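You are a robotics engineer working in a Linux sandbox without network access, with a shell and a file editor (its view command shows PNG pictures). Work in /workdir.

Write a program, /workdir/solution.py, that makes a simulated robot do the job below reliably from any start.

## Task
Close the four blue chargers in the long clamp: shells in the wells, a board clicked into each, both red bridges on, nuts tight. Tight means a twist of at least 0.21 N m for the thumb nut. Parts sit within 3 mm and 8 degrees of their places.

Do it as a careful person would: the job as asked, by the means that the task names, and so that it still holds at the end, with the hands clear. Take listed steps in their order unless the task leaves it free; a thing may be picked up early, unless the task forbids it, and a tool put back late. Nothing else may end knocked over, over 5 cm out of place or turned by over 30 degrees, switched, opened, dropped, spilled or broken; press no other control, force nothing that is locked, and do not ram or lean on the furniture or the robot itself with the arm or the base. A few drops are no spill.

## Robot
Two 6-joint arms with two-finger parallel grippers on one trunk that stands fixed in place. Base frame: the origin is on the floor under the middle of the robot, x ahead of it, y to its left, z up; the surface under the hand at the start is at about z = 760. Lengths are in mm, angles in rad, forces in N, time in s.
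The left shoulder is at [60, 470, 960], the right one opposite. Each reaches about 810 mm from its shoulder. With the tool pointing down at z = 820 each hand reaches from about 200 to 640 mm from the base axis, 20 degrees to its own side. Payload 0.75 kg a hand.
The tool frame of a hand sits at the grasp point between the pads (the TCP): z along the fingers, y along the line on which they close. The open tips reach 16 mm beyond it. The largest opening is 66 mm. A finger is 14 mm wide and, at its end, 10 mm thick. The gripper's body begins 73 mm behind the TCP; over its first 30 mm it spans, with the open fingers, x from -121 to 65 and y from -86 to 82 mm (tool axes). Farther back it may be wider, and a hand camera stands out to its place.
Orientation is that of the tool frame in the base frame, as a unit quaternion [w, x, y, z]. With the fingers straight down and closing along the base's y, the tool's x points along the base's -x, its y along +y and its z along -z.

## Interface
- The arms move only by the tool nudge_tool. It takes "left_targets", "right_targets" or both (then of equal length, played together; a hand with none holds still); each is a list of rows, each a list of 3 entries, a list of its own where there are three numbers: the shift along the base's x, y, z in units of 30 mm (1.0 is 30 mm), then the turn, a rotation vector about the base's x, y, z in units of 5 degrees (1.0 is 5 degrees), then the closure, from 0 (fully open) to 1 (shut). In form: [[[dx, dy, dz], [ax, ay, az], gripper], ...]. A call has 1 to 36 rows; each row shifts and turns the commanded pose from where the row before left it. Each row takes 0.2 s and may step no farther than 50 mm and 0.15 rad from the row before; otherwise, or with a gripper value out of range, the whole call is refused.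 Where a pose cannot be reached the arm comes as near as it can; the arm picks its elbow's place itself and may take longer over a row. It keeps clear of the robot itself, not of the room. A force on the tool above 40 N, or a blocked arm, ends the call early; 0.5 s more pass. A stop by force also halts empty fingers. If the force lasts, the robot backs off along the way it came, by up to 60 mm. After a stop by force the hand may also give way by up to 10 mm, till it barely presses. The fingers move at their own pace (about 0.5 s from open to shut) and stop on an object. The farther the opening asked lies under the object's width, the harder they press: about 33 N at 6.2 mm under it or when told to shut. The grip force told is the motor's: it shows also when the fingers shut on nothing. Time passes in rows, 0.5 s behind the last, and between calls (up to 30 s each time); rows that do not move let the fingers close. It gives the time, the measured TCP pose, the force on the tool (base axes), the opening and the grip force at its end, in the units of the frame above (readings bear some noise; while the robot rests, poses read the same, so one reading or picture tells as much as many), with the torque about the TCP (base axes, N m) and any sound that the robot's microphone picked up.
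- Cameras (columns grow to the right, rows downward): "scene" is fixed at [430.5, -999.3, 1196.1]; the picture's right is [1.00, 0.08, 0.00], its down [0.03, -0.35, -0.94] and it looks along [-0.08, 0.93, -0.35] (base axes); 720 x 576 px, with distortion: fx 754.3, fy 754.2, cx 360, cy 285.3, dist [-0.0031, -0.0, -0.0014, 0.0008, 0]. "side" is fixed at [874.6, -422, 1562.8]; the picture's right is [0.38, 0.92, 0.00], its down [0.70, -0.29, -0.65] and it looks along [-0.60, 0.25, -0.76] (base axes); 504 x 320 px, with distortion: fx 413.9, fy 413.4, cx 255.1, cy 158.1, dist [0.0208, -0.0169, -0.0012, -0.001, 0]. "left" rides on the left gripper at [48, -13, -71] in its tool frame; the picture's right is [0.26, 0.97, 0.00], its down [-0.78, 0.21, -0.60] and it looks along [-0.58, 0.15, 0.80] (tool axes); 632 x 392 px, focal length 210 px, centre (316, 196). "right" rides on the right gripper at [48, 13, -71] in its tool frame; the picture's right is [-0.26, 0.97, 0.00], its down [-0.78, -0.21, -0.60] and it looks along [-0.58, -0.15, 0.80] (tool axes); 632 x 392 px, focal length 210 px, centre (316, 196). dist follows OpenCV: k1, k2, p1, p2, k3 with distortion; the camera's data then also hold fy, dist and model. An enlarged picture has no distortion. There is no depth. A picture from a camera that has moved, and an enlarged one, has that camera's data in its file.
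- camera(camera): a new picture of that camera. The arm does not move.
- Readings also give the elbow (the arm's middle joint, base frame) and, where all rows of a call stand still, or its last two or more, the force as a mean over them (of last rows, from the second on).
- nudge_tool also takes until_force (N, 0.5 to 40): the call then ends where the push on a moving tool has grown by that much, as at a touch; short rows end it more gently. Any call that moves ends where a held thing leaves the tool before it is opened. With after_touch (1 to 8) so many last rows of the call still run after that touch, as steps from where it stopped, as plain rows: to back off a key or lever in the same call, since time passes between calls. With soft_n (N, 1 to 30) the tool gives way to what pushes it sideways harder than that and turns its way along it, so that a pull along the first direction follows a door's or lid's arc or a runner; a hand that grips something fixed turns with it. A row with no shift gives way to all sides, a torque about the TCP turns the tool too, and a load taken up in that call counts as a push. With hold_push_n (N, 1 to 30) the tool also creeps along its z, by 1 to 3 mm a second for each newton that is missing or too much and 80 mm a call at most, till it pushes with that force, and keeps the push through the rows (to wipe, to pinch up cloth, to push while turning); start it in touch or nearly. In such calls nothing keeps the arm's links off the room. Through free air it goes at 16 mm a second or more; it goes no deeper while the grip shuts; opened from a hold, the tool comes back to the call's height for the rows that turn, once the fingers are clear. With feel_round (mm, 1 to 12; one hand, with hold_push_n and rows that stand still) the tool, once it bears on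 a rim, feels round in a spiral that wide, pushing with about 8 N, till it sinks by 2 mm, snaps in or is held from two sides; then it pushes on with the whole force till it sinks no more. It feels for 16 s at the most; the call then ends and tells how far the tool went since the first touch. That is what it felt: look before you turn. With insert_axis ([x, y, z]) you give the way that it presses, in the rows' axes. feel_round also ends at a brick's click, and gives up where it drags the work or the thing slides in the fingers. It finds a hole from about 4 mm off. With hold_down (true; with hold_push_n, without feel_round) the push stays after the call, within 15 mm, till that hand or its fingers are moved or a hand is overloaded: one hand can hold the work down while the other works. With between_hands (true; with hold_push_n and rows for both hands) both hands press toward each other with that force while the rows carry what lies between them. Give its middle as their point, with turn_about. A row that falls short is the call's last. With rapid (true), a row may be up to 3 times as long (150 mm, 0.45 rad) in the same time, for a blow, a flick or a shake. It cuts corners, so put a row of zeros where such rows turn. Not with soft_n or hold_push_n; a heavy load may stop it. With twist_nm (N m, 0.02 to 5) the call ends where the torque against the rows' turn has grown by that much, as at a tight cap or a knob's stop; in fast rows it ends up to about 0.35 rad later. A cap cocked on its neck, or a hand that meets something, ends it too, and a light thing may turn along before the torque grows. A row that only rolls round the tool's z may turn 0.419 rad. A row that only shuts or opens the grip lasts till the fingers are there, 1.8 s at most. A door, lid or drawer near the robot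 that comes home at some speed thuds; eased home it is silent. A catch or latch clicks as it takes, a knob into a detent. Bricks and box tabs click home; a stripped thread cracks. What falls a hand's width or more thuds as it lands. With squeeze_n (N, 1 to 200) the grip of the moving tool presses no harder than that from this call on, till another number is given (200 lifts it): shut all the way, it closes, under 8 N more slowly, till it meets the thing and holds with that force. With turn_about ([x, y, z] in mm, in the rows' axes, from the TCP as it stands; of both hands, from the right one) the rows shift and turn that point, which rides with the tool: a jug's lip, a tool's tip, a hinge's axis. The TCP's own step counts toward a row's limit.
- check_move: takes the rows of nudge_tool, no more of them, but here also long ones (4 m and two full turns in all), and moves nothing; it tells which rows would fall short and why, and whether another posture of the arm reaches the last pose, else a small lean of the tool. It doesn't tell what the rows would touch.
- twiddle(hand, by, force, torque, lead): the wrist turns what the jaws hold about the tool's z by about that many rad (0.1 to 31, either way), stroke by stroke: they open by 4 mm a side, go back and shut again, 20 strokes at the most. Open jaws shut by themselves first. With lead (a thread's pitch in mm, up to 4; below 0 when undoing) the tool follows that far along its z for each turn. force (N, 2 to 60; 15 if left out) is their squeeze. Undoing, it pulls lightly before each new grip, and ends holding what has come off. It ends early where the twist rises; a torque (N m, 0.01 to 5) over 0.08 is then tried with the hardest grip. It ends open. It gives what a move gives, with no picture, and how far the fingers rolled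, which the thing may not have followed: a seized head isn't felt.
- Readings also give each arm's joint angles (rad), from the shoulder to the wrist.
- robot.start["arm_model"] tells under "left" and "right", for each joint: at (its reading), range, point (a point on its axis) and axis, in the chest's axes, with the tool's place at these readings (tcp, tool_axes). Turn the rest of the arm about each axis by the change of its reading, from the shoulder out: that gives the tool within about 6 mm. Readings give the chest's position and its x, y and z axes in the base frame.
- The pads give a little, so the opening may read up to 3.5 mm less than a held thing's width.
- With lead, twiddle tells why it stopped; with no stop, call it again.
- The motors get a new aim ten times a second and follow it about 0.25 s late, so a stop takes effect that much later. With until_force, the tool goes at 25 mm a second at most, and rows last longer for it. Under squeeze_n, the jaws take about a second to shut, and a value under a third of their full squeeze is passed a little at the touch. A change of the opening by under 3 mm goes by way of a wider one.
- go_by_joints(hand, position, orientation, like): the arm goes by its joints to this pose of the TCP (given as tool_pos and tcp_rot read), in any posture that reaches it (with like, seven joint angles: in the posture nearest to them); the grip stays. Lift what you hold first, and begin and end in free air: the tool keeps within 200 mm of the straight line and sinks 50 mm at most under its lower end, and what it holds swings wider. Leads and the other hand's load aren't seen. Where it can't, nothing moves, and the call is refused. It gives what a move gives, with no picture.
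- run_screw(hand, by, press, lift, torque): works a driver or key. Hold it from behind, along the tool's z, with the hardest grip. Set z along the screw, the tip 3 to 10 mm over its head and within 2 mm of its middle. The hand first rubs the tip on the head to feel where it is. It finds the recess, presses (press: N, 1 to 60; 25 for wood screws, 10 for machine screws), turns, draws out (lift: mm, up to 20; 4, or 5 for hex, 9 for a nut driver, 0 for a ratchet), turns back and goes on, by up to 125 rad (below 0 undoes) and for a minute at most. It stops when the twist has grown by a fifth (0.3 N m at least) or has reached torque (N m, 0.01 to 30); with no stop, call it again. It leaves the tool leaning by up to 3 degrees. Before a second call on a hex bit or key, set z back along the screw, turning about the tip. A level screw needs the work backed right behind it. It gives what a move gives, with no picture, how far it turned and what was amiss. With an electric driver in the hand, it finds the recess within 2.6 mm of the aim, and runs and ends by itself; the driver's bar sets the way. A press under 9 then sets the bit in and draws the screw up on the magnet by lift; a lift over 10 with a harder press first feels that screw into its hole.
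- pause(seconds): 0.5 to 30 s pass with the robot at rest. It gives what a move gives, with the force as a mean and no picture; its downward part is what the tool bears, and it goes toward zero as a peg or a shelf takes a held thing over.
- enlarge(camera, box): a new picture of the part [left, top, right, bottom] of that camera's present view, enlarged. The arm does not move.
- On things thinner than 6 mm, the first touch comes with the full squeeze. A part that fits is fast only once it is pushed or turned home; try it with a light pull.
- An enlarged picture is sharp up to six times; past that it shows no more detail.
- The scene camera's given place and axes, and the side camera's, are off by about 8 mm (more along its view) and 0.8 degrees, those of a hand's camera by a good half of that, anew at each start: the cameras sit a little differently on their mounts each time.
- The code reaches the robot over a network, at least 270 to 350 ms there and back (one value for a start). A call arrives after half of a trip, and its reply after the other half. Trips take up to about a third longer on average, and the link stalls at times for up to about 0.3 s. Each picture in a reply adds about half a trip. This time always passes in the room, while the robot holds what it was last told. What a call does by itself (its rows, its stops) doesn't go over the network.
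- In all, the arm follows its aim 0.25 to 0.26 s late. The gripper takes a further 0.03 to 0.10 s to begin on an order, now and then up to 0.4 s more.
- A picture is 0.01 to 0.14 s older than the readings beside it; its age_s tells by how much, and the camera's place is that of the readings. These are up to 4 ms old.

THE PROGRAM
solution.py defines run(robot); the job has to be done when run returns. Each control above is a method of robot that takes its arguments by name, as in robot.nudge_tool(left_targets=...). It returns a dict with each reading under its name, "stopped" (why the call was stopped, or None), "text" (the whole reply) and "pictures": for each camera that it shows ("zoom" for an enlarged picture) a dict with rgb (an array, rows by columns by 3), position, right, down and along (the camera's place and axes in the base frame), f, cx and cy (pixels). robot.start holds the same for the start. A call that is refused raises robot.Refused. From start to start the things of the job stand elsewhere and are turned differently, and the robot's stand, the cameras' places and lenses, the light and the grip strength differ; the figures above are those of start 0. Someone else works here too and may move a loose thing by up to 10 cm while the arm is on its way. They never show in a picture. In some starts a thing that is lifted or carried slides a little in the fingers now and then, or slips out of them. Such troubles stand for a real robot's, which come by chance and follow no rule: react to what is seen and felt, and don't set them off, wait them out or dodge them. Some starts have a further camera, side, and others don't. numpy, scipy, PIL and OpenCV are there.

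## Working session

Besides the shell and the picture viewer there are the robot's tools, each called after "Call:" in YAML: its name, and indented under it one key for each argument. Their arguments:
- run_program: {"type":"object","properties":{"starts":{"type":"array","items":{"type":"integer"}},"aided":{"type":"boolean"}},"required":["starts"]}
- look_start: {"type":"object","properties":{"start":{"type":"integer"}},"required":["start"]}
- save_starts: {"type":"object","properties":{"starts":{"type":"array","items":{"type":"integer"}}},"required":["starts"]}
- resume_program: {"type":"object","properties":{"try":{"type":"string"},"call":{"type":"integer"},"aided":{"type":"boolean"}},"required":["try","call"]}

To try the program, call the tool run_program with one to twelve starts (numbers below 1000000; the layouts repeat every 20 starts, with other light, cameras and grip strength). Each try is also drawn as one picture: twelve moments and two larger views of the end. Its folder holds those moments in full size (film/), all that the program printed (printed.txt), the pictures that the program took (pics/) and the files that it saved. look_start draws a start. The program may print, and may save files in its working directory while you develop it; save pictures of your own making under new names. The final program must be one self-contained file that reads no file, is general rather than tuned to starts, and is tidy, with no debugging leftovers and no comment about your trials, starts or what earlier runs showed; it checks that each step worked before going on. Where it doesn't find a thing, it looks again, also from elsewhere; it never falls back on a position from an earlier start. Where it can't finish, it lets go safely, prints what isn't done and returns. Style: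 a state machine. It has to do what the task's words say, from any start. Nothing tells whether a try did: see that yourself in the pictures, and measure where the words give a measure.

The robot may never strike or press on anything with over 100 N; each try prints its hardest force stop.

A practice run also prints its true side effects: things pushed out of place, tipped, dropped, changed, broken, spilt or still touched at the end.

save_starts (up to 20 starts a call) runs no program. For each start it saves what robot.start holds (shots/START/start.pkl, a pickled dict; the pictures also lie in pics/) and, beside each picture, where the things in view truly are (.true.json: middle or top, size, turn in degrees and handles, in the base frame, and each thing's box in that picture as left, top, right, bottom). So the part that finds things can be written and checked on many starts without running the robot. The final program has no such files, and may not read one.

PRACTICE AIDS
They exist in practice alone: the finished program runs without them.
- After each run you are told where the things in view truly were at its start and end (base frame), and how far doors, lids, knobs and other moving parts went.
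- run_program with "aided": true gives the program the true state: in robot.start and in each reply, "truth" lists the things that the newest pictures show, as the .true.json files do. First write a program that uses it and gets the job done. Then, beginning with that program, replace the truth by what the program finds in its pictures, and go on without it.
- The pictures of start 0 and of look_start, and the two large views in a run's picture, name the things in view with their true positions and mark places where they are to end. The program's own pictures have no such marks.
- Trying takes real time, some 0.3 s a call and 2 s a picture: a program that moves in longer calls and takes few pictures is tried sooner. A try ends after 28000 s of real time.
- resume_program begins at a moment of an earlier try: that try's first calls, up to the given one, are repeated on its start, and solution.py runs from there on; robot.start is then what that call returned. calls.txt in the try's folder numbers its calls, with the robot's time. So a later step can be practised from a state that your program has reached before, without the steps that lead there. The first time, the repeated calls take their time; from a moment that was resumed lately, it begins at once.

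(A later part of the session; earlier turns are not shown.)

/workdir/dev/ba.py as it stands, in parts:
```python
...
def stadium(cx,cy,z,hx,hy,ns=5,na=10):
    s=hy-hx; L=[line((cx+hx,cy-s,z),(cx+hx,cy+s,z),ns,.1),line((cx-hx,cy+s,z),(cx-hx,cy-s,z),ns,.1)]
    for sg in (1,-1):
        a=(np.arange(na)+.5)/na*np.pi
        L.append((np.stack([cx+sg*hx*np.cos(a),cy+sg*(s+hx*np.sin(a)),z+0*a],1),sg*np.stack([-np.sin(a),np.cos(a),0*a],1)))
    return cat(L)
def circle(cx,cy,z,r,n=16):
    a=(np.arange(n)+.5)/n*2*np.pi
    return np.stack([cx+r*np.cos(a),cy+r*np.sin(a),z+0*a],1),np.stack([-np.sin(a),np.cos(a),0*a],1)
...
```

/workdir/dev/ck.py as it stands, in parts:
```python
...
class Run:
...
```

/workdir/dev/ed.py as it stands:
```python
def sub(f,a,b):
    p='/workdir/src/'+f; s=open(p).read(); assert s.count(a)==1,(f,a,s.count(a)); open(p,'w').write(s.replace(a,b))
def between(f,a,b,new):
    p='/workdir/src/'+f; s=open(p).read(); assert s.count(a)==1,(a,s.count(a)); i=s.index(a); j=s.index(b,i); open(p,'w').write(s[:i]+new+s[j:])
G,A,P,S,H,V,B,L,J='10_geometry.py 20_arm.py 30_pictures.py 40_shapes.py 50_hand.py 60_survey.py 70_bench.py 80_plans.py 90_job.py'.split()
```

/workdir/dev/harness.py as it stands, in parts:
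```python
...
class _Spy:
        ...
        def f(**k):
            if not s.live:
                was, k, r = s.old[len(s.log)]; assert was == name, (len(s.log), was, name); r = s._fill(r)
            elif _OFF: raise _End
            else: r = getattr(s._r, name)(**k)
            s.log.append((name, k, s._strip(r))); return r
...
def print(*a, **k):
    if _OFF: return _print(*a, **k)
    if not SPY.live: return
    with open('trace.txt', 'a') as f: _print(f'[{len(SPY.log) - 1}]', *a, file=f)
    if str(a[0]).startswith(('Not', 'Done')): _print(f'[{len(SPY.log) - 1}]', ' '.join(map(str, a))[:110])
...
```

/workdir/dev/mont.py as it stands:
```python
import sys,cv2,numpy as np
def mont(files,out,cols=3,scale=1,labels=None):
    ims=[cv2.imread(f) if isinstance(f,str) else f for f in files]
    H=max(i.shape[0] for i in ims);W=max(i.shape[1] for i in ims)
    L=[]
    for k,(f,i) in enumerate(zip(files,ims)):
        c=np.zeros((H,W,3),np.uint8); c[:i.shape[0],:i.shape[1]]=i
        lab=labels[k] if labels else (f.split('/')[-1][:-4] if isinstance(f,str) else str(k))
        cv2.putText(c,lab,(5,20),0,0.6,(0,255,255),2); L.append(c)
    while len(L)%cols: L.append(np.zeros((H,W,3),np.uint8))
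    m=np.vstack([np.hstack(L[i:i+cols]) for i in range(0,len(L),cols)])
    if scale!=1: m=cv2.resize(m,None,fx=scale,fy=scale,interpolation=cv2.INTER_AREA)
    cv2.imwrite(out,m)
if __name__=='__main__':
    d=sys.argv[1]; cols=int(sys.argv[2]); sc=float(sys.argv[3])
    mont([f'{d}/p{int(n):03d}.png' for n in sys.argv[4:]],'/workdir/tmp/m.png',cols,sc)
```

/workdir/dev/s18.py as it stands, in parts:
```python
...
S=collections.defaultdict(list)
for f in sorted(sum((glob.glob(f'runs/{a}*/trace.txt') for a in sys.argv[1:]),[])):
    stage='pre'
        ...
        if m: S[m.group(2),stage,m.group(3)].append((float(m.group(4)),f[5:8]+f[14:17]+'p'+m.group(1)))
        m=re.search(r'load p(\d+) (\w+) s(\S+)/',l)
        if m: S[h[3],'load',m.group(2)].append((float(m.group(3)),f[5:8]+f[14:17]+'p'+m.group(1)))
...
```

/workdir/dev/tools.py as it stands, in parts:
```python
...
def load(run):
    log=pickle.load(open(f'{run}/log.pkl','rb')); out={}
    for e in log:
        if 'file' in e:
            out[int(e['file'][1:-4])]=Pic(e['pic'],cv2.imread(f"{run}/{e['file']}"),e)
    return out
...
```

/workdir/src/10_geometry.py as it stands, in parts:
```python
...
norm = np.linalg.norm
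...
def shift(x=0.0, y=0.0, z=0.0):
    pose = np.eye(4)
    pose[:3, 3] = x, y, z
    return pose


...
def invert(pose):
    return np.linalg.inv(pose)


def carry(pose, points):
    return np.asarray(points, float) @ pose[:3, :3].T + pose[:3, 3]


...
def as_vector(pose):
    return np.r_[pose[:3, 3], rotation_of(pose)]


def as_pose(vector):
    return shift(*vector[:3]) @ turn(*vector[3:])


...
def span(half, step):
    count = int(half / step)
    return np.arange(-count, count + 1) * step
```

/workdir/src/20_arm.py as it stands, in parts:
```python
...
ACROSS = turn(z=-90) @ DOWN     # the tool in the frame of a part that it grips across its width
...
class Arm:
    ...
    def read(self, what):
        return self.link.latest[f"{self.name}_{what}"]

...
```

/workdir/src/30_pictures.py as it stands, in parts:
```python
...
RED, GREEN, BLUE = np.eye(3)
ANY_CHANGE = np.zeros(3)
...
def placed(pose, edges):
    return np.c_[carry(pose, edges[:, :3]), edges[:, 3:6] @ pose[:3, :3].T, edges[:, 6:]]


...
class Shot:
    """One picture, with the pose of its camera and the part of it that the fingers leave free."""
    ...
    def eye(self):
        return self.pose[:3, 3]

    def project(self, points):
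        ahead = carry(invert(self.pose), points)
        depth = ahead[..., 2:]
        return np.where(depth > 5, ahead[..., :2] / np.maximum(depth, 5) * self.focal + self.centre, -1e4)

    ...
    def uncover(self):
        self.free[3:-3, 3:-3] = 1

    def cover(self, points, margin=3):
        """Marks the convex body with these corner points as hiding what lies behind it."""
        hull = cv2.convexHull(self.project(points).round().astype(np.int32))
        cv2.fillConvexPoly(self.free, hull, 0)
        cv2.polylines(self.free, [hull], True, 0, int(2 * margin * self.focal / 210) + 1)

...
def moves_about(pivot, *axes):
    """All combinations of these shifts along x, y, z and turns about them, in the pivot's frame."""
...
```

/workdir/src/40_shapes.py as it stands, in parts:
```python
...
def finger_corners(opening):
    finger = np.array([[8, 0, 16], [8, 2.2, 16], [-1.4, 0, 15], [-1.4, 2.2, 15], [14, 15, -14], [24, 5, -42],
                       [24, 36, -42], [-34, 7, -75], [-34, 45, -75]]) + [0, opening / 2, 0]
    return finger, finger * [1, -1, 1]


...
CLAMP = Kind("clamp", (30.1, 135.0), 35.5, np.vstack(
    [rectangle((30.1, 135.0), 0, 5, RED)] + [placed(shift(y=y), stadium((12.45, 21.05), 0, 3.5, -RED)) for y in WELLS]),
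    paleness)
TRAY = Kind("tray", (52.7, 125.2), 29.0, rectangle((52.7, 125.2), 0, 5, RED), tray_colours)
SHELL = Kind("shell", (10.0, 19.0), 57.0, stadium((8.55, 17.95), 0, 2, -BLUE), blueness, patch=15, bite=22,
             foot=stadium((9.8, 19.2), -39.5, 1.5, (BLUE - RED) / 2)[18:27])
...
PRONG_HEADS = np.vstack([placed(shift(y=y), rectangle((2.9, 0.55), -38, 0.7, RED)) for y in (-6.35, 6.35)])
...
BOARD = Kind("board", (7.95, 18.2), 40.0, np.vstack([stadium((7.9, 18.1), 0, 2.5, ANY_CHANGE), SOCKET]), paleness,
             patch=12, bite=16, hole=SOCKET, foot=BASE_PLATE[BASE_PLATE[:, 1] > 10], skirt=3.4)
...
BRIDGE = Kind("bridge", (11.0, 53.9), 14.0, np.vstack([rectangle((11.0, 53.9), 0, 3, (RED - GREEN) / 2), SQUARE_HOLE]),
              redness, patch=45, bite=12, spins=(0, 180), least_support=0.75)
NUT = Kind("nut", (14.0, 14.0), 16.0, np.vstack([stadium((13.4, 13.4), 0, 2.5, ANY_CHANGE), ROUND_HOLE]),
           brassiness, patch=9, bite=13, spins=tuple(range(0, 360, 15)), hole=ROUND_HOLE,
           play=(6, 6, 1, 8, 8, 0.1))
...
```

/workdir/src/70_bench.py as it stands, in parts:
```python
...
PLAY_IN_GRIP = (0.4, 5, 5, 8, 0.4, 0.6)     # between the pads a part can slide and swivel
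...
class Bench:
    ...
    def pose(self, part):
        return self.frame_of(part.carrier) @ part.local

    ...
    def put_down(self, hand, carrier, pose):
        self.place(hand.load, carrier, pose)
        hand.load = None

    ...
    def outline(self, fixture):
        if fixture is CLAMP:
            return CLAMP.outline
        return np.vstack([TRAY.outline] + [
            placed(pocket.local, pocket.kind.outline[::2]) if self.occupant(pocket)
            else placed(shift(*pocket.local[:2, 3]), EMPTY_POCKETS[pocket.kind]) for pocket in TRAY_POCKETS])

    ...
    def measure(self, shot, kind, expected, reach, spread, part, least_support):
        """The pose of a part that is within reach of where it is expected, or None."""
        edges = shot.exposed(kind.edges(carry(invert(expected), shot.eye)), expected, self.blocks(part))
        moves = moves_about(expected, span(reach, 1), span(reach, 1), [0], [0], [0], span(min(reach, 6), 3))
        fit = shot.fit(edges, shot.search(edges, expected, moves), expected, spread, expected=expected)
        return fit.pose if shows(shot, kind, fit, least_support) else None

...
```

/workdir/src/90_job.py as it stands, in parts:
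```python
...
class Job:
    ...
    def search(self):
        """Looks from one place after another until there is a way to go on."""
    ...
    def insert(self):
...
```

```bash
cd /workdir; cat > tmp/a.py <<'E'
import sys; sys.path.insert(0,'/workdir/dev')
from ck import *
np.set_printoptions(precision=2,suppress=True,linewidth=200)
r=Run('036_start203'); ims=[]
for n in (10,12,16):
    job,shot=r.shot(n); h=job.hand
    print(job.key,as_vector(invert(ACROSS)),as_vector(h.load.local@ACROSS))
    ok=None
    shot.uncover(); shot.cover(carry(shot.tool, finger_corners(h.opening)[h.side < 0]), margin=0.5)
    P=job.bench.pose(h.load)
    im=np.ascontiguousarray(np.clip(shot.rgb,0,255).astype(np.uint8)[:,:,::-1]); k=4
    big=cv2.resize(im[60:260,200:440],None,fx=k,fy=k,interpolation=cv2.INTER_CUBIC)
    for E,c in ((SHELL.outline,(0,255,255)),(SHELL.foot,(0,0,255)),(PRONG_HEADS,(255,0,255))):
        for p in shot.project(carry(P,E[:,:3])): cv2.circle(big,tuple(((p-[200,60]+.5)*k).astype(int)),1,c,-1)
    ims.append(big); print('eye',carry(invert(P),shot.eye))
mont(ims[:2],'/workdir/tmp/m.png',2)
print(r.log[30][2].get('truth') and [ (t['name'],t['centre'],t['yaw'],t['tilt']) for t in r.log[29][2]['truth']])
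E
python3 tmp/a.py
```

```text
(27, 'bring') [   0.      0.     -0.   -127.28 -127.28    0.  ] [-0.17  0.   -5.67 -0.    0.06  0.  ]
eye [ 5.69 41.9  54.14]
(47, 'bring') [   0.      0.     -0.   -127.28 -127.28    0.  ] [  2.91   0.74 -10.7    0.1    5.65   0.27]
eye [ 4.76 43.3  45.23]
(82, 'bring') [   0.      0.     -0.   -127.28 -127.28    0.  ] [  3.43   0.76 -10.78   0.17   6.41   0.81]
eye [ 4.57 43.57 44.81]
[('blue shell', [404.0, 7.0, 793.0], -103.0, 0), ('blue shell', [391.0, -51.0, 793.0], -103.0, 0), ('blue shell', [378.0, -110.0, 793.0], -103.0, 0), ('blue shell', [408.0, -279.0, 840.0], -89.0, 0), ('red bridge', [354.0, 136.0, 767.0], -32.0, 0), ('red bridge', [351.0, -371.0, 767.0], 82.0, 0), ('tested board', [352.0, 19.0, 791.0], -102.0, 0), ('tested board', [339.0, -39.0, 791.0], -102.0, 0), ('tested board', [326.0, -98.0, 791.0], -102.0, 0), ('tested board', [312.0, -157.0, 791.0], -102.0, 0), ('thumb nut', [480.0, -133.0, 768.0], 25.0, 0), ('thumb nut', [467.0, -233.0, 768.0], 178.0, 0), ('fitted charger board', [591.0, -266.0, 770.0], -50.0, 90), ('charger', [600.0, -258.0, 770.0], -50.0, 90), ('fitted charger board', [566.0, -164.0, 770.0], -105.0, 90), ('charger', [578.0, -167.0, 770.0], -105.0, 90)]
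```

View /workdir/tmp/m.png

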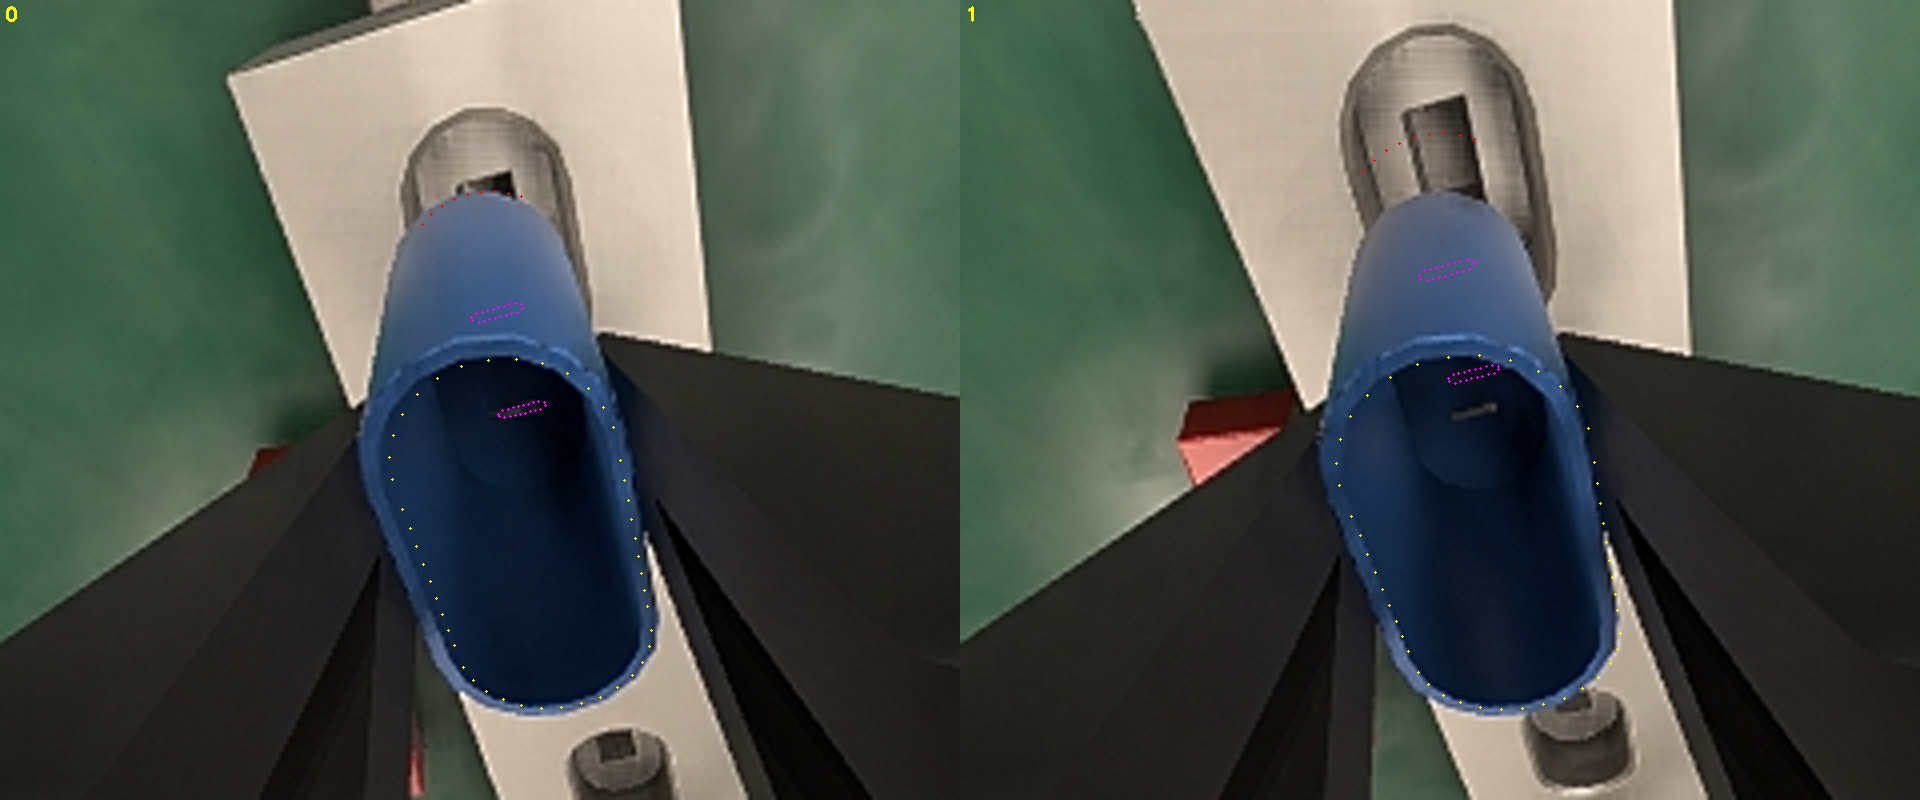

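```bash
cd /workdir; ls runs | tr '\n' ' ' | tail -c 1500; echo; cat > dev/e1.py <<'E'
"""collect in-hand pictures (first look after each grasp) into a light data set"""
import sys,re; sys.path.insert(0,'/workdir/dev')
from ck import *
out=[]
for d in sorted(sum((glob.glob(f'/workdir/runs/{a}*') for a in sys.argv[1:]),[])):
    name=d.split('/')[-1]
    try: r=Run(name); L=open(d+'/trace.txt').read().split('\n')
    except Exception as e: print(name,e); continue
    first=False; c=0
    for l in L:
        if '==' in l: first=True
        m=re.search(r' load p(\d+) (\w+)',l)
        if m and first:
            first=False; n=int(m.group(1))
            try:
                if 'zoom' in r.pics[n][1]: n-=1
                job,shot=r.shot(n,False); h=job.hand
                out.append(dict(run=name,n=n,kind=h.load.kind.name,local=h.load.local,mount=h.mount,side=h.side,opening=h.opening,f=shot.focal,c=shot.centre,tool=shot.tool,line=l)); c+=1
            except Exception as e: print(name,n,repr(e)[:80])
    print(name,c,flush=True)
pickle.dump(out,open('/workdir/tmp/loads.pkl','wb'))
E
python3 dev/e1.py 030 031 032 033 034 036 2>&1 | tail -70 | tr '\n' ';'
```

```text
002_start0 003_start12 004_start12 004_start3 005_start12 006_start20 006_start21 006_start22 006_start23 006_start24 006_start25 006_start26 006_start27 006_start28 006_start29 007_start12 008_start12 008_start3 009_start12 010_start12 011_start12 012_start12 013_start12 014_start12 015_start14 016_start12 016_start5 017_start12 018_start8 019_start12 019_start5 019_start8 020_start8 021_start8 022_start100 022_start101 022_start103 022_start104 022_start105 022_start108 022_start110 022_start111 022_start113 022_start115 022_start116 022_start117 023_start123 023_start133 023_start136 024_start136 025_start123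 025_start133 025_start136 026_start140 026_start143 026_start145 026_start147 026_start153 026_start156 026_start159 027_start153 028_start153 029_start153 030_start153 031_start161 031_start162 031_start163 031_start165 031_start166 031_start167 031_start168 031_start169 031_start172 031_start174 031_start178 031_start179 032_start169 033_start161 033_start162 033_start165 033_start166 033_start169 033_start178 034_start180 034_start183 034_start184 034_start185 034_start187 034_start190 034_start191 034_start193 034_start195 034_start196 034_start197 034_start199 035_start196 036_start200 036_start203 036_start211 036_start213 036_start215 036_start216 
030_start153 0;031_start161 17;031_start162 6;031_start163 13;031_start165 19;031_start166 11;031_start167 19;031_start168 13;031_start169 1;031_start172 14;031_start174 17;031_start178 3;031_start179 18;032_start169 0;033_start161 12;033_start162 13;033_start165 14;033_start166 10;033_start169 13;033_start178 11;034_start180 12;034_start183 13;034_start184 18;034_start185 18;034_start187 19;034_start190 15;034_start191 16;034_start193 13;034_start195 16;034_start196 6;034_start197 16;034_start199 18;036_start200 6;036_start203 1;036_start211 6;036_start213 6;036_start215 6;036_start216 6;
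```

```bash
cd /workdir; cat > dev/e2.py <<'E'
"""in-hand fits: present way against variants"""
import sys; sys.path.insert(0,'/workdir/dev')
from ck import *
np.set_printoptions(precision=1,suppress=True,linewidth=200)
D=pickle.load(open('/workdir/tmp/loads.pkl','rb')); K={k.name:k for k in (SHELL,BOARD,BRIDGE,NUT)}
def mk(d):
    rgb=cv2.imread(f"/workdir/runs/{d['run']}/p{d['n']:03d}.png")[:,:,::-1]
    s=Shot(dict(right=[1,0,0],down=[0,1,0],along=[0,0,1],position=[0,0,0],f=d['f'],cx=d['c'][0]+.5,cy=d['c'][1]+.5,rgb=rgb)); s.pose=d['mount']
    s.cover(finger_corners(d['opening'])[d['side']<0],margin=.5); return s
def refine(shot,kind,edges,start,expected):
    pivot=expected@shift(z=-6)
    fit=shot.fit(edges,start,pivot,PLAY_IN_GRIP,expected=expected)
    if len(kind.foot) and carry(invert(fit.pose),shot.eye)[1]>28:
        fit=shot.fit(np.vstack([edges,kind.foot]),fit.pose,pivot,PLAY_IN_GRIP,reaches=(7,4,3,2),expected=expected)
    return fit
def both(shot,kind,expected,edges=None):
    edges=kind.edges(carry(invert(expected),shot.eye)) if edges is None else edges
    moves=moves_about(expected@shift(z=-6),[0],span(max(kind.half[1]/3,10),1),span(16,1),span(20,4),[0],[0])
    return refine(shot,kind,edges,expected,expected),refine(shot,kind,edges,shot.search(edges,expected,moves),expected)
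if __name__=='__main__':
  n=0
  for i,d in enumerate(D):
    if d['kind']!=sys.argv[1]: continue
    shot=mk(d); kind=K[d['kind']]; e=d['local']; a,b=both(shot,kind,e); n+=1
    v=lambda f:as_vector(invert(e)@f.pose)[1:4]
    if norm((v(a)-v(b))*[1,1,.5])>1 or min(a.support,b.support)<.75: print(i,d['run'],d['n'],'plain %.2f'%a.support,v(a),'search %.2f'%b.support,v(b))
  print(n)
E
for k in shell board bridge nut; do echo $k; python3 dev/e2.py $k; done
```

```text
shell
2 031_start161 17 plain 0.72 [ 0.9  2.2 -0.4] search 0.72 [ 0.9  2.2 -0.4]
4 031_start161 24 plain 0.70 [ 0.5  2.1 -0.5] search 0.70 [ 0.5  2.1 -0.5]
18 031_start162 14 plain 0.84 [-0.9  1.6  0.7] search 0.88 [-0.9  2.2 -2.5]
38 031_start165 16 plain 0.98 [0.4 1.4 1. ] search 0.85 [ 0.4  2.3 -4.4]
40 031_start165 23 plain 0.96 [-0.6  1.7  1. ] search 0.84 [-0.6  2.5 -4. ]
101 031_start172 16 plain 0.79 [ 1.4  0.9 -2.1] search 0.98 [1.4 0.4 1.2]
132 031_start178 17 plain 0.83 [0.  1.2 0.6] search 0.82 [ 0.   2.  -3.7]
153 033_start161 20 plain 0.72 [ 0.   2.1 -0.7] search 0.72 [ 0.   2.1 -0.6]
155 033_start161 28 plain 0.69 [ 0.9  2.1 -0.4] search 0.69 [ 0.9  2.1 -0.4]
164 033_start162 14 plain 0.81 [-1.3 -1.   2.1] search 0.84 [-0.6 -2.4  1.5]
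178 033_start165 19 plain 0.85 [0.8 1.5 0.4] search 0.86 [ 0.8  2.2 -3.9]
200 033_start169 10 plain 0.85 [-0.5  1.1  0.5] search 0.74 [-1.3  3.7  0.6]
251 034_start184 18 plain 0.71 [-0.   2.2  0. ] search 0.71 [-0.   2.2  0. ]
253 034_start184 30 plain 0.74 [ 0.5  1.6 -2.7] search 0.74 [ 0.5  1.6 -2.7]
290 034_start187 34 plain 0.83 [ 1.3  2.2 -0.3] search 0.78 [1.  0.9 0. ]
306 034_start190 17 plain 0.72 [ 0.4  1.9 -0.1] search 0.72 [ 0.4  1.9 -0.1]
308 034_start190 26 plain 0.75 [ 0.5  2.2 -0.1] search 0.75 [ 0.5  2.2 -0.1]
375 034_start197 30 plain 0.72 [-0.2 -5.  -1.7] search 0.94 [-0.1 -6.3  2. ]
176
board
10 031_start161 53 plain 0.71 [-0.1  1.1 -0.6] search 0.71 [-0.1  1.1 -0.6]
27 031_start163 23 plain 0.71 [-0.1  0.7  0.3] search 0.71 [-0.1  0.8  0.3]
28 031_start163 26 plain 0.74 [-0.1  0.6  0.3] search 0.74 [-0.1  0.6  0.3]
195 033_start166 41 plain 0.73 [1.4 1.1 0.3] search 0.73 [1.4 1.1 0.3]
209 033_start169 54 plain 0.53 [  0.   -4.5 -12.3] search 0.89 [-0.8 -7.5  1.7]
211 033_start169 64 plain 0.70 [-0.2  0.2 -0.1] search 0.71 [-0.2  0.2 -0.1]
292 034_start187 55 plain 0.69 [0.9 0.4 0.8] search 0.69 [0.9 0.4 0.8]
293 034_start187 61 plain 0.74 [1.3 0.5 0.3] search 0.74 [1.3 0.5 0.3]
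158
bridge
14 031_start161 67 plain 0.93 [ 0.8  0.2 -0.1] search 0.96 [-0.5 -0.1  0.6]
65 031_start166 54 plain 0.48 [ 0.  -1.1 -0. ] search 0.89 [-19.1  -0.4  -1. ]
53
nut
34 031_start163 45 plain 0.69 [-0.5 -0.3  0.2] search 0.69 [-0.5 -0.3  0.2]
35 031_start163 56 plain 0.71 [-1.8 -1.2 -0.2] search 0.71 [-1.8 -1.2 -0.2]
96 031_start168 44 plain 0.73 [-0.5  0.2  0.8] search 0.73 [-0.5  0.2  0.8]
97 031_start168 55 plain 0.73 [-0.7 -0.4  1.6] search 0.73 [-0.7 -0.4  1.6]
129 031_start174 78 plain 0.73 [0.7 0.7 0.3] search 0.73 [0.7 0.8 0.3]
264 034_start184 85 plain 0.56 [-1.  -1.2  5.6] search 0.57 [-1.1 -1.2  5.7]
265 034_start184 92 plain 0.62 [ 0.2 -0.8 -0.2] search 0.47 [-2.2  0.5 16.3]
266 034_start184 101 plain 0.50 [-1.2 -2.   8.2] search 0.52 [-2.3 -1.6 14.9]
346 034_start193 46 plain 0.71 [-0.   0.3  1. ] search 0.71 [-0.   0.3  1. ]
402 034_start199 67 plain 0.73 [0.1 0.8 0.7] search 0.73 [0.1 0.8 0.7]
403 034_start199 78 plain 0.69 [0.9 0.8 1.1] search 0.66 [0.9 0.8 1.1]
434 036_start216 26 plain 0.73 [-0.2  0.1  2.9] search 0.73 [-0.2  0.1  2.9]
48
```

```bash
cd /workdir; cat > tmp/a.py <<'E'
import sys; sys.path.insert(0,'/workdir/dev')
from e2 import *
d=[d for d in D if '203' in d['run']][0]; shot=mk(d); e=d['local']; kind=SHELL
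v=lambda f:as_vector(invert(e)@f.pose)
for f in both(shot,kind,e): print(f.support,f.count,v(f))
edges=kind.edges(carry(invert(e),shot.eye))
for r in ((4,),(4,3),(4,3,2),(2,)):
    f=shot.fit(edges,e,e@shift(z=-6),PLAY_IN_GRIP,expected=e,reaches=r); print(r,f.support,f.count,v(f))
E=placed(e,edges); found,across,trust=shot.measure(E,4); print(((shot.project(E[:,:3])-found)*across).sum(1)); print(trust)
E
python3 tmp/a.py
```

```text
0.929028707220319 55 [ 0.   0.4 -0.2 -0.2  0.   0. ]
0.9291827600716216 55 [ 0.   0.4 -0.2 -0.2  0.   0. ]
(4,) 0.8950473855870916 46 [ 0.   0.5 -0.1  0.3  0.   0.1]
(4, 3) 0.9396375998350608 46 [ 0.1  0.6  0.1  0.5  0.  -0. ]
(4, 3, 2) 0.9389871633602062 45 [ 0.1  0.6  0.2  0.6  0.  -0.1]
(2,) 0.9406202189859727 46 [ 0.1  0.5  0.1  0.5  0.  -0. ]
[ 0.5  0.3 -0.1 -1.3 -1.5 -1.5  0.4  0.6  0.5 -3.   0.4  0.9  1.5  1.3  1.8  1.6  1.5  1.6  1.2  1.1  0.5 -0.  -0.   0.3  0.1  0.   0.   0.1  0.1 -0.1 -0.1 -0.1 -0.8 -0.8 -1.1 -1.  -1.2 -1.  -1.3
 -1.  -1.  -1.1 -0.8 -0.8 -0.4  3.7]
[1.  1.  1.  1.  1.  1.  1.  1.  1.  1.  1.  1.  1.  1.  1.  1.  1.  1.  1.  1.  1.  1.  1.  1.  1.  1.  1.  1.  0.9 1.  1.  1.  1.  1.  1.  1.  1.  1.  1.  1.  1.  1.  1.  1.  1.  1. ]
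```

```bash
cd /workdir; cat > tmp/a.py <<'E'
import sys; sys.path.insert(0,'/workdir/dev')
from e2 import *
r=Run('036_start203'); job,shot=r.shot(10); h=job.hand; e=job.bench.pose(h.load); kind=SHELL
d=[d for d in D if '203' in d['run']][0]
print('mount change',as_vector(invert(d['mount'])@h.mount))
shot.uncover(); shot.cover(carry(shot.tool, finger_corners(h.opening)[h.side < 0]), margin=0.5)
v=lambda f:as_vector(invert(e)@f.pose)
for f in both(shot,kind,e): print(f.support,f.count,v(f))
edges=kind.edges(carry(invert(e),shot.eye))
moves=moves_about(e@shift(z=-6),[0],span(10,1),span(16,1),span(20,4),[0],[0])
print(as_vector(invert(e)@shot.search(edges,e,moves)))
E2=edges.copy(); E2[:,6:]=RED/2-BLUE
print(as_vector(invert(e)@shot.search(E2,e,moves)))
print(as_vector(invert(e)@shot.search(np.vstack([edges,kind.foot]),e,moves)))
E
python3 tmp/a.py; cat dev/x9.py | head -30
```

```text
mount change [-0. -0. -0. -0.  0.  0.]
0.7619808093997285 47 [ 0.3  2.9  4.1  5.1  0.  -0.1]
0.7619779480031214 47 [ 0.3  2.9  4.1  5.1  0.  -0.1]
[ 0.   2.6  4.   4.   0.  -0. ]
[ 0.   1.6  2.   4.   0.  -0. ]
[ 0.   2.6  4.   4.   0.  -0. ]
# styles of tightening against pops
_sv=Job.survey
def survey(job):
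    r=_sv(job); job.open_seats[:]=[JOB[i] for i in (0,1,4,5,8,10)]; return r
Job.survey=survey
_k=[0]; MOST_TROUBLES=99; MOST_STROKES=99; _res=[]
def tighten(job):
    h=job.hand; C=job.bench.pose(job.plan.seat)[:2,3]
    def yaw(name):
        y=[t['yaw'] for t in job.link.latest.get('truth',[]) if name in t['name'] and norm(t['centre'][:2]-C)<8]; return y[0] if y else 0
    style='BCADBCAD'[_k[0]%8]; _k[0]+=1
    job.regrip(-1.0,FULL_GRIP); y0=yaw('nut'); b0=yaw('bridge'); tw=[0.0]*8; note=''
    if style=='A':
        while h.command[5]<STROKE and np.mean(tw[-8:])<.25 and job.unclicked()<=0:
            h.roll(h.command[5]+(0.04 if max(tw[-3:])>.15 else 0.1)); tw.append(h.twist)
    else:
        step,n,lim={'B':(.07,36,.24),'C':(.145,20,.22),'D':(.4,8,.18)}[style]
        z=h.pose_at(h.command)[:3,2]; rows=[[STILL,(z*np.degrees(step)/5).tolist(),h.closure]]*n
        rep=job.link.call('nudge_tool',right_targets=rows,twist_nm=lim); note=str(rep['stopped'])[:60]; h.command,h.lead=h.joints_at(h.told),np.zeros(6); tw.append(h.twist)
    pop=job.unclicked()>0; y1=yaw('nut'); a=h.joints_at(h.told)[5]
    if style!='A':
        h.take_command() if 0 else None
    _res.append(f'{style}{"P" if pop else "-"}{np.mean(tw[-8:] if style=="A" else tw[-1:])*100:.0f}@{y1:.0f}')
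    print('   TRIAL',_res[-1],'turned',round(wrap(y0-y1)),'wrist',round(a+1,2),'bridge',b0,yaw('bridge'),note)
    h.roll(h.command[5]-1.6); _res[-1]+='p'*(job.unclicked()>0 and not pop)
    if _k[0]>=12: _print(*_res); raise _End
    if job.unclicked()>0:
        h.set_opening(NUT.opening); h.rise(30,step=12)
        with suppress(Trouble): job.reclick()
        h.set_opening(NUT.opening); return job.straddle
```

```bash
cd /workdir; cat > dev/e3.py <<'E'
"""fragility of the held shell's fit under small changes of the expected pose"""
import sys; sys.path.insert(0,'/workdir/dev')
from e2 import *
rng=np.random.default_rng(0); kind=SHELL
def col(c):
    E=SHELL.outline.copy(); E[:,6:]=c; return E
OUT=stadium((9.85,19.1),0,2,ANY_CHANGE)
def variant(name,shot,e):
    edges={'V0':SHELL.outline,'V1':col(RED/2-BLUE),'V2':col(.75*RED-BLUE),'V3':col(RED/2-BLUE),'V4':np.vstack([col(RED/2-BLUE),OUT]),'V5':SHELL.outline}[name]
    pivot=e@shift(z=-6); moves=moves_about(pivot,[0],span(10,1),span(16,1),span(20,4),[0],[0])
    if name in('V3','V5') and carry(invert(e),shot.eye)[1]>28:
        E=np.vstack([edges,kind.foot]); return shot.fit(E,shot.search(E,e,moves),pivot,PLAY_IN_GRIP,reaches=(5,3,2),expected=e)
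    return refine(shot,kind,edges,shot.search(edges,e,moves),e)
names=sys.argv[1:]; S=[d for d in D if d['kind']=='shell' and d['run'][:3] in('033','034','036')]
res={n:[] for n in names}
for d in S:
    shot=mk(d); P=[d['local']@as_pose(rng.normal(size=6)*[.2,.7,.7,.5,.15,.15]) for _ in range(3)]
    for n in names:
        F=[variant(n,shot,e) for e in P]
        res[n].append([[*as_vector(invert(d['local'])@f.pose)[1:4],(invert(d['local'])@f.pose@shift(z=-45))[1,3],f.support,carry(invert(f.pose),shot.eye)[1]] for f in F])
pickle.dump((S,res),open(f'/workdir/tmp/e3_{"".join(names)}.pkl','wb'))
E
(python3 dev/e3.py V0 V1 V2 &  python3 dev/e3.py V3 V4 V5; wait)
cat > tmp/a.py <<'E'
import pickle,numpy as np
np.set_printoptions(precision=1,suppress=True,linewidth=200)
S,a=pickle.load(open('tmp/e3_V0V1V2.pkl','rb')); a.update(pickle.load(open('tmp/e3_V3V4V5.pkl','rb'))[1])
A={k:np.array(v) for k,v in a.items()}; allf=np.concatenate([v[:,:,3] for v in A.values()],1); med=np.median(allf,1); eye=A['V1'][:,0,5]
for sel,nm in((eye>28,'foot'),(eye<=28,'nofoot')):
  print(nm,sel.sum())
  for k,v in A.items():
    e=abs(v[:,:,3]-med[:,None])[sel]; print(k,'>1:',(e>1).sum(),'>2:',(e>2).sum(),'of',e.size,'support',np.percentile(v[sel,:,4],[0,5,50]).round(2)*100)
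for i in np.where(np.ptp(allf,1)>2.5)[0]: print(S[i]['run'],S[i]['n'],'eye%.0f'%eye[i],*[v[i,:,3] for v in A.values()])
E
python3 tmp/a.py
```

```text
foot 78
V0 >1: 5 >2: 5 of 234 support [68. 75. 93.]
V1 >1: 0 >2: 0 of 234 support [60. 65. 89.]
V2 >1: 0 >2: 0 of 234 support [39. 54. 83.]
V3 >1: 0 >2: 0 of 234 support [60. 65. 89.]
V4 >1: 0 >2: 0 of 234 support [55. 64. 81.]
V5 >1: 0 >2: 0 of 234 support [69. 74. 93.]
nofoot 37
V0 >1: 9 >2: 9 of 111 support [63. 74. 98.]
V1 >1: 1 >2: 1 of 111 support [72. 77. 97.]
V2 >1: 3 >2: 3 of 111 support [63. 69. 93.]
V3 >1: 1 >2: 1 of 111 support [72. 77. 97.]
V4 >1: 7 >2: 4 of 111 support [75. 81. 89.]
V5 >1: 9 >2: 9 of 111 support [63. 74. 98.]
033_start162 18 eye20 [-3.4 -3.5 -3.5] [-3.3 -0.8 -3.5] [0.4 0.1 0.1] [-3.3 -0.8 -3.5] [0.8 0.7 0.7] [-3.4 -3.5 -3.5]
033_start162 29 eye25 [-3.5 -3.7 -3.9] [0.5 0.4 0.2] [0.5 0.4 0.2] [0.5 0.4 0.2] [1.1 1.1 0.9] [-3.5 -3.7 -3.9]
033_start165 19 eye23 [ 1.3 -2.3 -2.1] [2.2 1.9 2.1] [2.2 2.  2.2] [2.2 1.9 2.1] [2.3 2.2 2.4] [ 1.3 -2.3 -2.1]
033_start165 27 eye23 [-0.1 -0.  -2.8] [0.7 0.7 1.1] [0.7 0.7 1.1] [0.7 0.7 1.1] [1.2 1.2 1.5] [-0.1 -0.  -2.8]
034_start184 18 eye30 [-2.6 -2.6  0. ] [0.1 0.1 0.1] [0.1 0.1 0.1] [0.1 0.1 0.1] [0.2 0.2 0.3] [-0. -0.  0.]
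034_start184 30 eye26 [-1.7 -1.7 -1.6] [1.3 1.3 1.3] [1.2 1.1 1.2] [1.3 1.3 1.3] [1.8 1.8 2. ] [-1.7 -1.7 -1.6]
034_start187 20 eye5 [0.5 0.4 0.5] [0.5 0.5 0.5] [0.5 0.5 0.5] [0.5 0.5 0.5] [0.6 0.5 3.3] [0.5 0.4 0.5]
034_start196 21 eye29 [-2.8 -1.4 -2.1] [1.4 1.5 1.4] [1.4 1.5 1.4] [1.4 1.5 1.4] [1.5 1.5 1.5] [1.4 1.5 1.4]
```

```bash
cd /workdir; sed -i "s/'V5':SHELL.outline}/'V5':SHELL.outline,'V6':col(.7*RED-1.4*BLUE),'V7':col(.5*RED-1.3*BLUE)}/" dev/e3.py
cat > dev/e4.py <<'E'
"""resting shells: fits with different edge colours"""
import sys,re; sys.path.insert(0,'/workdir/dev')
from ck import *
np.set_printoptions(precision=1,suppress=True,linewidth=200)
base=SHELL.outline.copy(); R=[]
for d in sorted(sum((glob.glob(f'/workdir/runs/{a}*') for a in sys.argv[1:]),[])):
    name=d.split('/')[-1]; r=Run(name)
    for m in list(re.finditer(r'confirm p(\d+) shell',open(d+'/trace.txt').read()))[:6]:
        SHELL.outline=base; n=int(m.group(1)); job,shot=r.shot(n); part=job.plan.part
        if part.carrier not in (TRAY,CLAMP):
            job.bench.put_down(job.hand,job.plan.seat.carrier,job.bench.pose(job.plan.seat)); a=(4,(2,2,2,2,2,3))
        else: a=(10,SHELL.play)
        e=job.bench.pose(part); row=[]
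        for c in (-BLUE,.7*RED-1.4*BLUE):
            E=base.copy(); E[:,6:]=c; SHELL.outline=E; job.bench.measure(shot,SHELL,e,a[0],a[1],part,.55); row.append([*as_vector(invert(e)@shot.last.pose),shot.last.support*100])
        R.append(row)
        if norm(np.subtract(*row)[:3])>.7 or row[1][6]<75: print(name,n,job.key[1],np.array(row[0]),np.array(row[1]),flush=True)
R=np.array(R); print(len(R),np.median(R,0),R.std(0),R[:,:,6].min(0))
E
(python3 dev/e3.py V6 V7 &  python3 dev/e4.py 034; wait)
sed -i "s/^A={/a.update(pickle.load(open('tmp\/e3_V6V7.pkl','rb'))[1]); [a.pop(k) for k in ('V2','V4','V5')]\nA={/" tmp/a.py; python3 tmp/a.py
```

```text
72 [[ -0.    0.   -0.1   0.   -0.    0.1 100. ]
 [ -0.   -0.   -0.3   0.1  -0.    0.1 100. ]] [[0.2 0.3 0.3 0.1 0.  0.3 0.5]
 [0.2 0.3 0.3 0.1 0.  0.3 0. ]] [ 97.5 100. ]
foot 78
V0 >1: 5 >2: 5 of 234 support [68. 75. 93.]
V1 >1: 0 >2: 0 of 234 support [60. 65. 89.]
V3 >1: 0 >2: 0 of 234 support [60. 65. 89.]
V6 >1: 0 >2: 0 of 234 support [66. 71. 92.]
V7 >1: 0 >2: 0 of 234 support [70. 72. 92.]
nofoot 37
V0 >1: 10 >2: 9 of 111 support [63. 74. 98.]
V1 >1: 1 >2: 1 of 111 support [72. 77. 97.]
V3 >1: 1 >2: 1 of 111 support [72. 77. 97.]
V6 >1: 3 >2: 3 of 111 support [79. 83. 98.]
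V7 >1: 2 >2: 1 of 111 support [79. 85. 98.]
033_start162 18 eye20 [-3.4 -3.5 -3.5] [-3.3 -0.8 -3.5] [-3.3 -0.8 -3.5] [ 0.1 -0.  -0.1] [-3.4 -3.6 -3.6]
033_start162 29 eye25 [-3.5 -3.7 -3.9] [0.5 0.4 0.2] [0.5 0.4 0.2] [0.6 0.4 0.3] [0.6 0.4 0.3]
033_start165 19 eye23 [ 1.3 -2.3 -2.1] [2.2 1.9 2.1] [2.2 1.9 2.1] [2.2 1.9 2.1] [ 2.2  0.5 -2.2]
033_start165 27 eye23 [-0.1 -0.  -2.8] [0.7 0.7 1.1] [0.7 0.7 1.1] [0.7 0.7 1.1] [0.6 0.6 1.1]
034_start184 18 eye30 [-2.6 -2.6  0. ] [0.1 0.1 0.1] [0.1 0.1 0.1] [0.1 0.1 0.1] [0.1 0.1 0.1]
034_start184 30 eye26 [-1.7 -1.7 -1.6] [1.3 1.3 1.3] [1.3 1.3 1.3] [1.4 1.4 1.4] [1.3 1.3 1.4]
034_start196 21 eye29 [-2.8 -1.4 -2.1] [1.4 1.5 1.4] [1.4 1.5 1.4] [1.4 1.5 1.4] [1.4 1.5 1.4]
```

```bash
cd /workdir; cp -r src old/src_036; cd dev; python3 - <<'E'
from ed import *
sub(S,"stadium((8.55, 17.95), 0, 2, -BLUE)","stadium((8.55, 17.95), 0, 2, 0.7 * RED - 1.4 * BLUE)")
E
cd ..; awk -F'[][]' '$2>=880' runs/034_start184/trace.txt | cut -c1-260 | head -90
```

```text
[904]    rolls 7 2 9 11 9 11 15 15 18 16 18 16 17 17 18 19 17 23 18 23 20 19 23 24 23 23 23 26 27 27 29 twist 0.252 grip 33.6
[905]    confirm p79 nut True s1.00/52 moved (0.0 0.1 0.5 0.6 -0.1 -0.0) at (-0.2 65.0 59.1) 
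[905] == 11 nut right cost 24 tilt 8 along -1 from (562 -117 776) to None (290 -200 776)
[908]    confirm p80 nut True s1.00/50 moved (3.8 -9.1 -0.1 -0.3 1.2 0.0) at (566.1 -125.9 776.1) 
[917]    lower n8 met=False [0.3 -0.7 z13.1 F2] [-1.0 0.1 z9.1 F4] [-1.6 -0.8 z4.0 F2] [-1.1 -0.3 z3.1 F1] [-0.9 0.9 z1.2 F1] [-0.1 0.6 z1.1 F2] [0.8 -0.4 z0.8 F2]
[921] Trouble: the right arm was stopped: stopped in row 9 (right hand): the held thing left the tool; the commanded pose is now the measured one.
[921] Trouble: the nut has slipped out of the fingers.
[922]  > search
[929] == 11 nut right cost 23 tilt 8 along -1 from (584 -163 776) to None (310 -200 776)
[931]    confirm p84 nut True s0.89/52 moved (3.4 1.6 -0.7 3.1 -4.0 -0.0) at (587.8 -160.9 775.4) 
[943]    lower n12 met=False [1.0 1.1 z5.3 F1] [-2.3 -0.8 z3.2 F1] [1.9 0.6 z5.6 F1] [0.5 0.1 z4.1 F1] [-0.2 -0.8 z3.5 F2] [-0.1 -1.0 z0.9 F1] [1.3 0.5 z-0.0 F2]
[948]    load p85 True s0.59/52 slid (-0.3 -1.7 -1.7 5.6 -0.0 -0.0) w26.8 
[954]    lower n5 met=True [2.4 0.8 z22.8 F2] [0.5 1.3 z17.8 F3] [0.3 -0.3 z14.4 F3] [0.3 -0.5 z11.8 F2] [-0.8 -0.4 z10.0 F8]
[959]    confirm p86 nut False s0.77/52 moved (0.0 0.0 0.0 0.0 0.0 0.0) at (309.2 -200.4 776.0) 
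[961]    confirm p87 nut False s0.81/52 moved (0.0 0.0 0.0 0.0 0.0 0.0) at (309.2 -200.4 776.0) 
[963]    confirm p88 nut True s0.88/52 moved (0.8 -0.7 -2.3 0.7 -0.4 -0.0) at (310.0 -201.1 773.7) 
[963] == 11 nut right cost 0 tilt 0 along 0 from (310 -201 774) to clamp (0 -65 59)
[965]    confirm p89 nut False s0.79/52 moved (0.0 0.0 0.0 0.0 0.0 -0.0) at (310.0 -201.1 773.7) 
[967]    confirm p90 nut False s0.82/52 moved (0.0 0.0 0.0 0.0 0.0 -0.0) at (310.0 -201.1 773.7) 
[969]    confirm p91 nut True s0.90/52 moved (-0.0 -0.2 -0.3 2.1 -1.1 0.0) at (309.9 -201.3 773.4) 
[980]    lower n10 met=False [-0.4 0.1 z8.5 F3] [-0.3 -2.1 z3.8 F2] [-1.7 -1.1 z2.9 F3] [-0.3 -0.5 z2.5 F1] [1.4 1.9 z2.4 F3] [-0.6 0.0 z1.2 F1] [-0.6 -1.0 z0.4 F2]
[986]    load p92 False s0.46/52 slid (-0.0 0.0 0.0 0.0 0.0 -0.0) w27.2 
[988]    load p93 True s0.56/52 slid (-0.2 -3.4 -1.7 15.2 -0.0 -0.0) w27.2 
[988] Trouble: the nut lies askew in the fingers.
[988]  > divert
[991]    load p94 True s0.59/52 slid (-0.3 -0.6 0.4 0.3 -0.0 -0.0) w27.2 
[1000]    lower n9 met=True [-0.6 -0.4 z19.8 F2] [-1.0 -0.8 z16.1 F3] [-1.0 -1.1 z12.6 F2] [-0.5 0.5 z11.8 F2] [0.6 1.1 z11.1 F3] [-0.4 -1.1 z10.0 F5] [-0.3 -1.2 z10.0 F8]
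[1005]    confirm p95 nut False s0.78/52 moved (0.0 0.0 0.0 0.0 0.0 0.0) at (309.6 -201.3 776.0) 
[1007]    confirm p96 nut False s0.77/52 moved (0.0 0.0 0.0 0.0 0.0 0.0) at (309.6 -201.3 776.0) 
[1009]    confirm p97 nut False s0.80/52 moved (0.0 0.0 0.0 0.0 0.0 0.0) at (309.6 -201.3 776.0) 
[1009] Trouble: the nut is not seen in its seat.
[1012]  > search
[1014] == 11 nut right cost 0 tilt 0 along 0 from (312 -203 776) to clamp (0 -65 59)
[1016]    confirm p99 nut False s0.82/52 moved (-0.0 0.0 0.0 0.0 -0.0 -0.0) at (312.0 -202.8 776.0) 
[1018]    confirm p100 nut True s0.88/52 moved (-0.6 1.3 -0.5 5.6 -1.5 0.0) at (311.4 -201.6 775.4) 
[1027]    lower n8 met=False [-0.2 -0.8 z16.9 F2] [-1.1 0.4 z11.7 F3] [-1.2 -0.6 z9.4 F3] [0.5 -1.1 z6.5 F2] [0.2 -1.3 z2.8 F2] [-1.0 -0.1 z2.0 F3] [-0.7 0.0 z0.8 F3]
[1033]    load p101 False s0.48/52 slid (0.0 0.0 0.0 0.0 0.0 0.0) w27.1 
[1035]    load p102 False s0.53/52 slid (0.0 0.0 0.0 0.0 0.0 0.0) w27.1 
[1037]    load p103 False s0.53/52 slid (0.0 0.0 0.0 0.0 0.0 0.0) w27.1 
[1037] The nut is felt but not seen in the fingers.
[1055]    lower n16 met=True [1.0 -0.1 z16.8 F-1] [0.9 -0.2 z16.7 F2] [0.9 -0.2 z16.5 F4] [1.0 -0.1 z14.6 F4] [0.9 -0.0 z11.4 F3] [0.6 -0.0 z10.7 F8] [0.6 0.1 z10.3 F17]
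[1058]    confirm p104 nut False s0.72/52 moved (-0.0 0.0 0.0 0.0 0.0 0.0) at (0.0 -65.0 59.3) 
[1079]    confirm p105 nut False s0.70/52 moved (0.0 0.0 0.0 0.0 0.0 -0.0) at (0.0 -65.0 59.3) 
[1100]    confirm p106 nut False s0.63/52 moved (0.0 0.0 0.0 0.0 0.0 0.0) at (0.0 -65.0 59.3) 
[1123]    confirm p107 nut False s0.70/52 moved (0.0 0.0 0.0 0.0 0.0 0.0) at (0.0 -65.0 59.3) 
[1144]    confirm p108 nut False s0.72/52 moved (-0.0 0.0 0.0 0.0 0.0 0.0) at (0.0 -65.0 59.3) 
[1165]    confirm p109 nut False s0.72/52 moved (0.0 0.0 0.0 0.0 0.0 0.0) at (0.0 -65.0 59.3) 
[1186]    confirm p110 nut False s0.69/52 moved (0.0 0.0 0.0 0.0 0.0 0.0) at (0.0 -65.0 59.3) 
[1207]    confirm p111 nut False s0.72/52 moved (-0.0 0.0 0.0 0.0 0.0 -0.0) at (0.0 -65.0 59.3) 
[1228]    confirm p112 nut False s0.70/52 moved (0.0 0.0 0.0 0.0 0.0 -0.0) at (0.0 -65.0 59.3) 
[1249]    confirm p113 nut False s0.72/52 moved (-0.0 0.0 0.0 0.0 0.0 0.0) at (0.0 -65.0 59.3) 
[1270]    confirm p114 nut False s0.70/52 moved (0.0 0.0 0.0 0.0 0.0 0.0) at (0.0 -65.0 59.3) 
[1291]    confirm p115 nut False s0.70/52 moved (0.0 -0.0 0.0 0.0 0.0 -0.0) at (0.0 -65.0 59.3) 
[1312]    confirm p116 nut False s0.73/52 moved (0.0 0.0 0.0 0.0 0.0 0.0) at (0.0 -65.0 59.3) 
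[1333]    confirm p117 nut False s0.69/52 moved (0.0 0.0 0.0 0.0 0.0 -0.0) at (0.0 -65.0 59.3) 
[1352]    rolls 14 -0 5 3 4 -3 -1 -1 5 -2 | 8 -0 1 -2 -3 -0 -0 1 3 3 0 1 1 2 2 -3 3 | 3 3 4 -1 3 -2 5 1 5 -0 -0 1 4 1 0 2 -0 twist 0.000 grip 10.4
[1354]    confirm p118 nut False s0.34/52 moved (0.0 -0.0 0.0 0.0 0.0 -0.0) at (0.0 -65.0 59.3) 
[1396]    rolls 14 -4 4 2 5 3 -3 5 5 4 3 4 6 -1 1 1 5 6 1 1 3 2 3 6 5 1 2 1 6 8 2 3 3 0 -1 2 -1 1 twist 0.013 grip 33.3
[1397]    confirm p119 nut False s0.76/52 moved (0.0 0.0 0.0 0.0 0.0 -0.0) at (0.0 -65.0 59.3) 
[1399]    confirm p120 nut False s0.83/52 moved (0.0 0.0 0.0 0.0 0.0 -0.0) at (0.0 -65.0 59.3) 
[1401]    confirm p121 nut True s0.90/52 moved (-0.3 0.2 -1.7 0.8 0.2 -0.0) at (0.3 -64.8 57.5) 
[1401] Trouble: the nut is not yet tight.
[1402]  > straddle
[1405]    confirm p122 nut False s0.77/52 moved (0.0 -0.0 0.0 -0.0 0.0 -0.0) at (0.3 -64.8 57.5) 
[1407]    confirm p123 nut True s0.89/52 moved (0.6 -0.3 -1.5 0.5 -0.0 0.0) at (-0.2 -65.3 56.1) 
[1418]    lower n10 met=False [-1.3 -0.7 z20.9 F2] [-0.3 -0.5 z16.8 F3] [-0.4 -1.2 z14.1 F4] [-0.3 0.2 z11.4 F3] [0.3 0.5 z8.1 F3] [-0.1 0.3 z5.6 F3] [-0.9 -0.0 z0.4 F1]
[1420]    confirm p124 nut False s0.50/52 moved (-0.0 0.0 0.0 -0.0 0.0 0.0) at (-0.2 -65.3 56.1) 
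[1439]    rolls 15 | 5 2 8 -1 4 0 3 0 1 5 6 2 -1 0 7 -1 1 twist 0.013 grip 10.0
[1441]    confirm p125 nut False s0.63/52 moved (-0.0 0.0 -0.0 0.0 0.0 0.0) at (-0.2 -65.3 56.1) 
[1483]    rolls 15 -6 2 2 5 -0 11 7 2 9 2 5 6 4 2 4 6 6 5 5 3 5 9 3 6 4 2 6 5 6 4 3 7 1 1 2 4 -2 twist 0.027 grip 33.3
[1484]    confirm p126 nut False s0.73/52 moved (-0.0 -0.0 0.0 -0.0 -0.0 0.0) at (-0.2 -65.3 56.1) 
[1486]    confirm p127 nut False s0.81/52 moved (0.0 0.0 -0.0 -0.0 -0.0 0.0) at (-0.2 -65.3 56.1) 
[1488]    confirm p128 nut True s0.94/52 moved (-0.6 -0.9 -0.3 0.1 0.0 0.0) at (-0.9 -64.6 55.8) 
[1488] Trouble: the nut is not yet tight.
[1489]  > straddle
[1492]    confirm p129 nut False s0.71/52 moved (0.0 0.0 0.0 -0.0 0.0 0.0) at (-0.9 -64.6 55.8) 
[1494]    confirm p130 nut False s0.77/52 moved (0.0 -0.0 -0.0 -0.0 -0.0 -0.0) at (-0.9 -64.6 55.8) 
[1496]    confirm p131 nut False s0.81/52 moved (0.0 0.0 -0.0 0.0 -0.0 -0.0) at (-0.9 -64.6 55.8) 
[1496] Trouble: the nut is not seen in its seat.
[1497]  > search
[1516] Trouble: no nut was found within reach.
[1516]  > search
[1535] Trouble: no nut was found within reach.
[1535]  > give_up
[1536]  > finish
[1537] Not done: 1 x nut.
```

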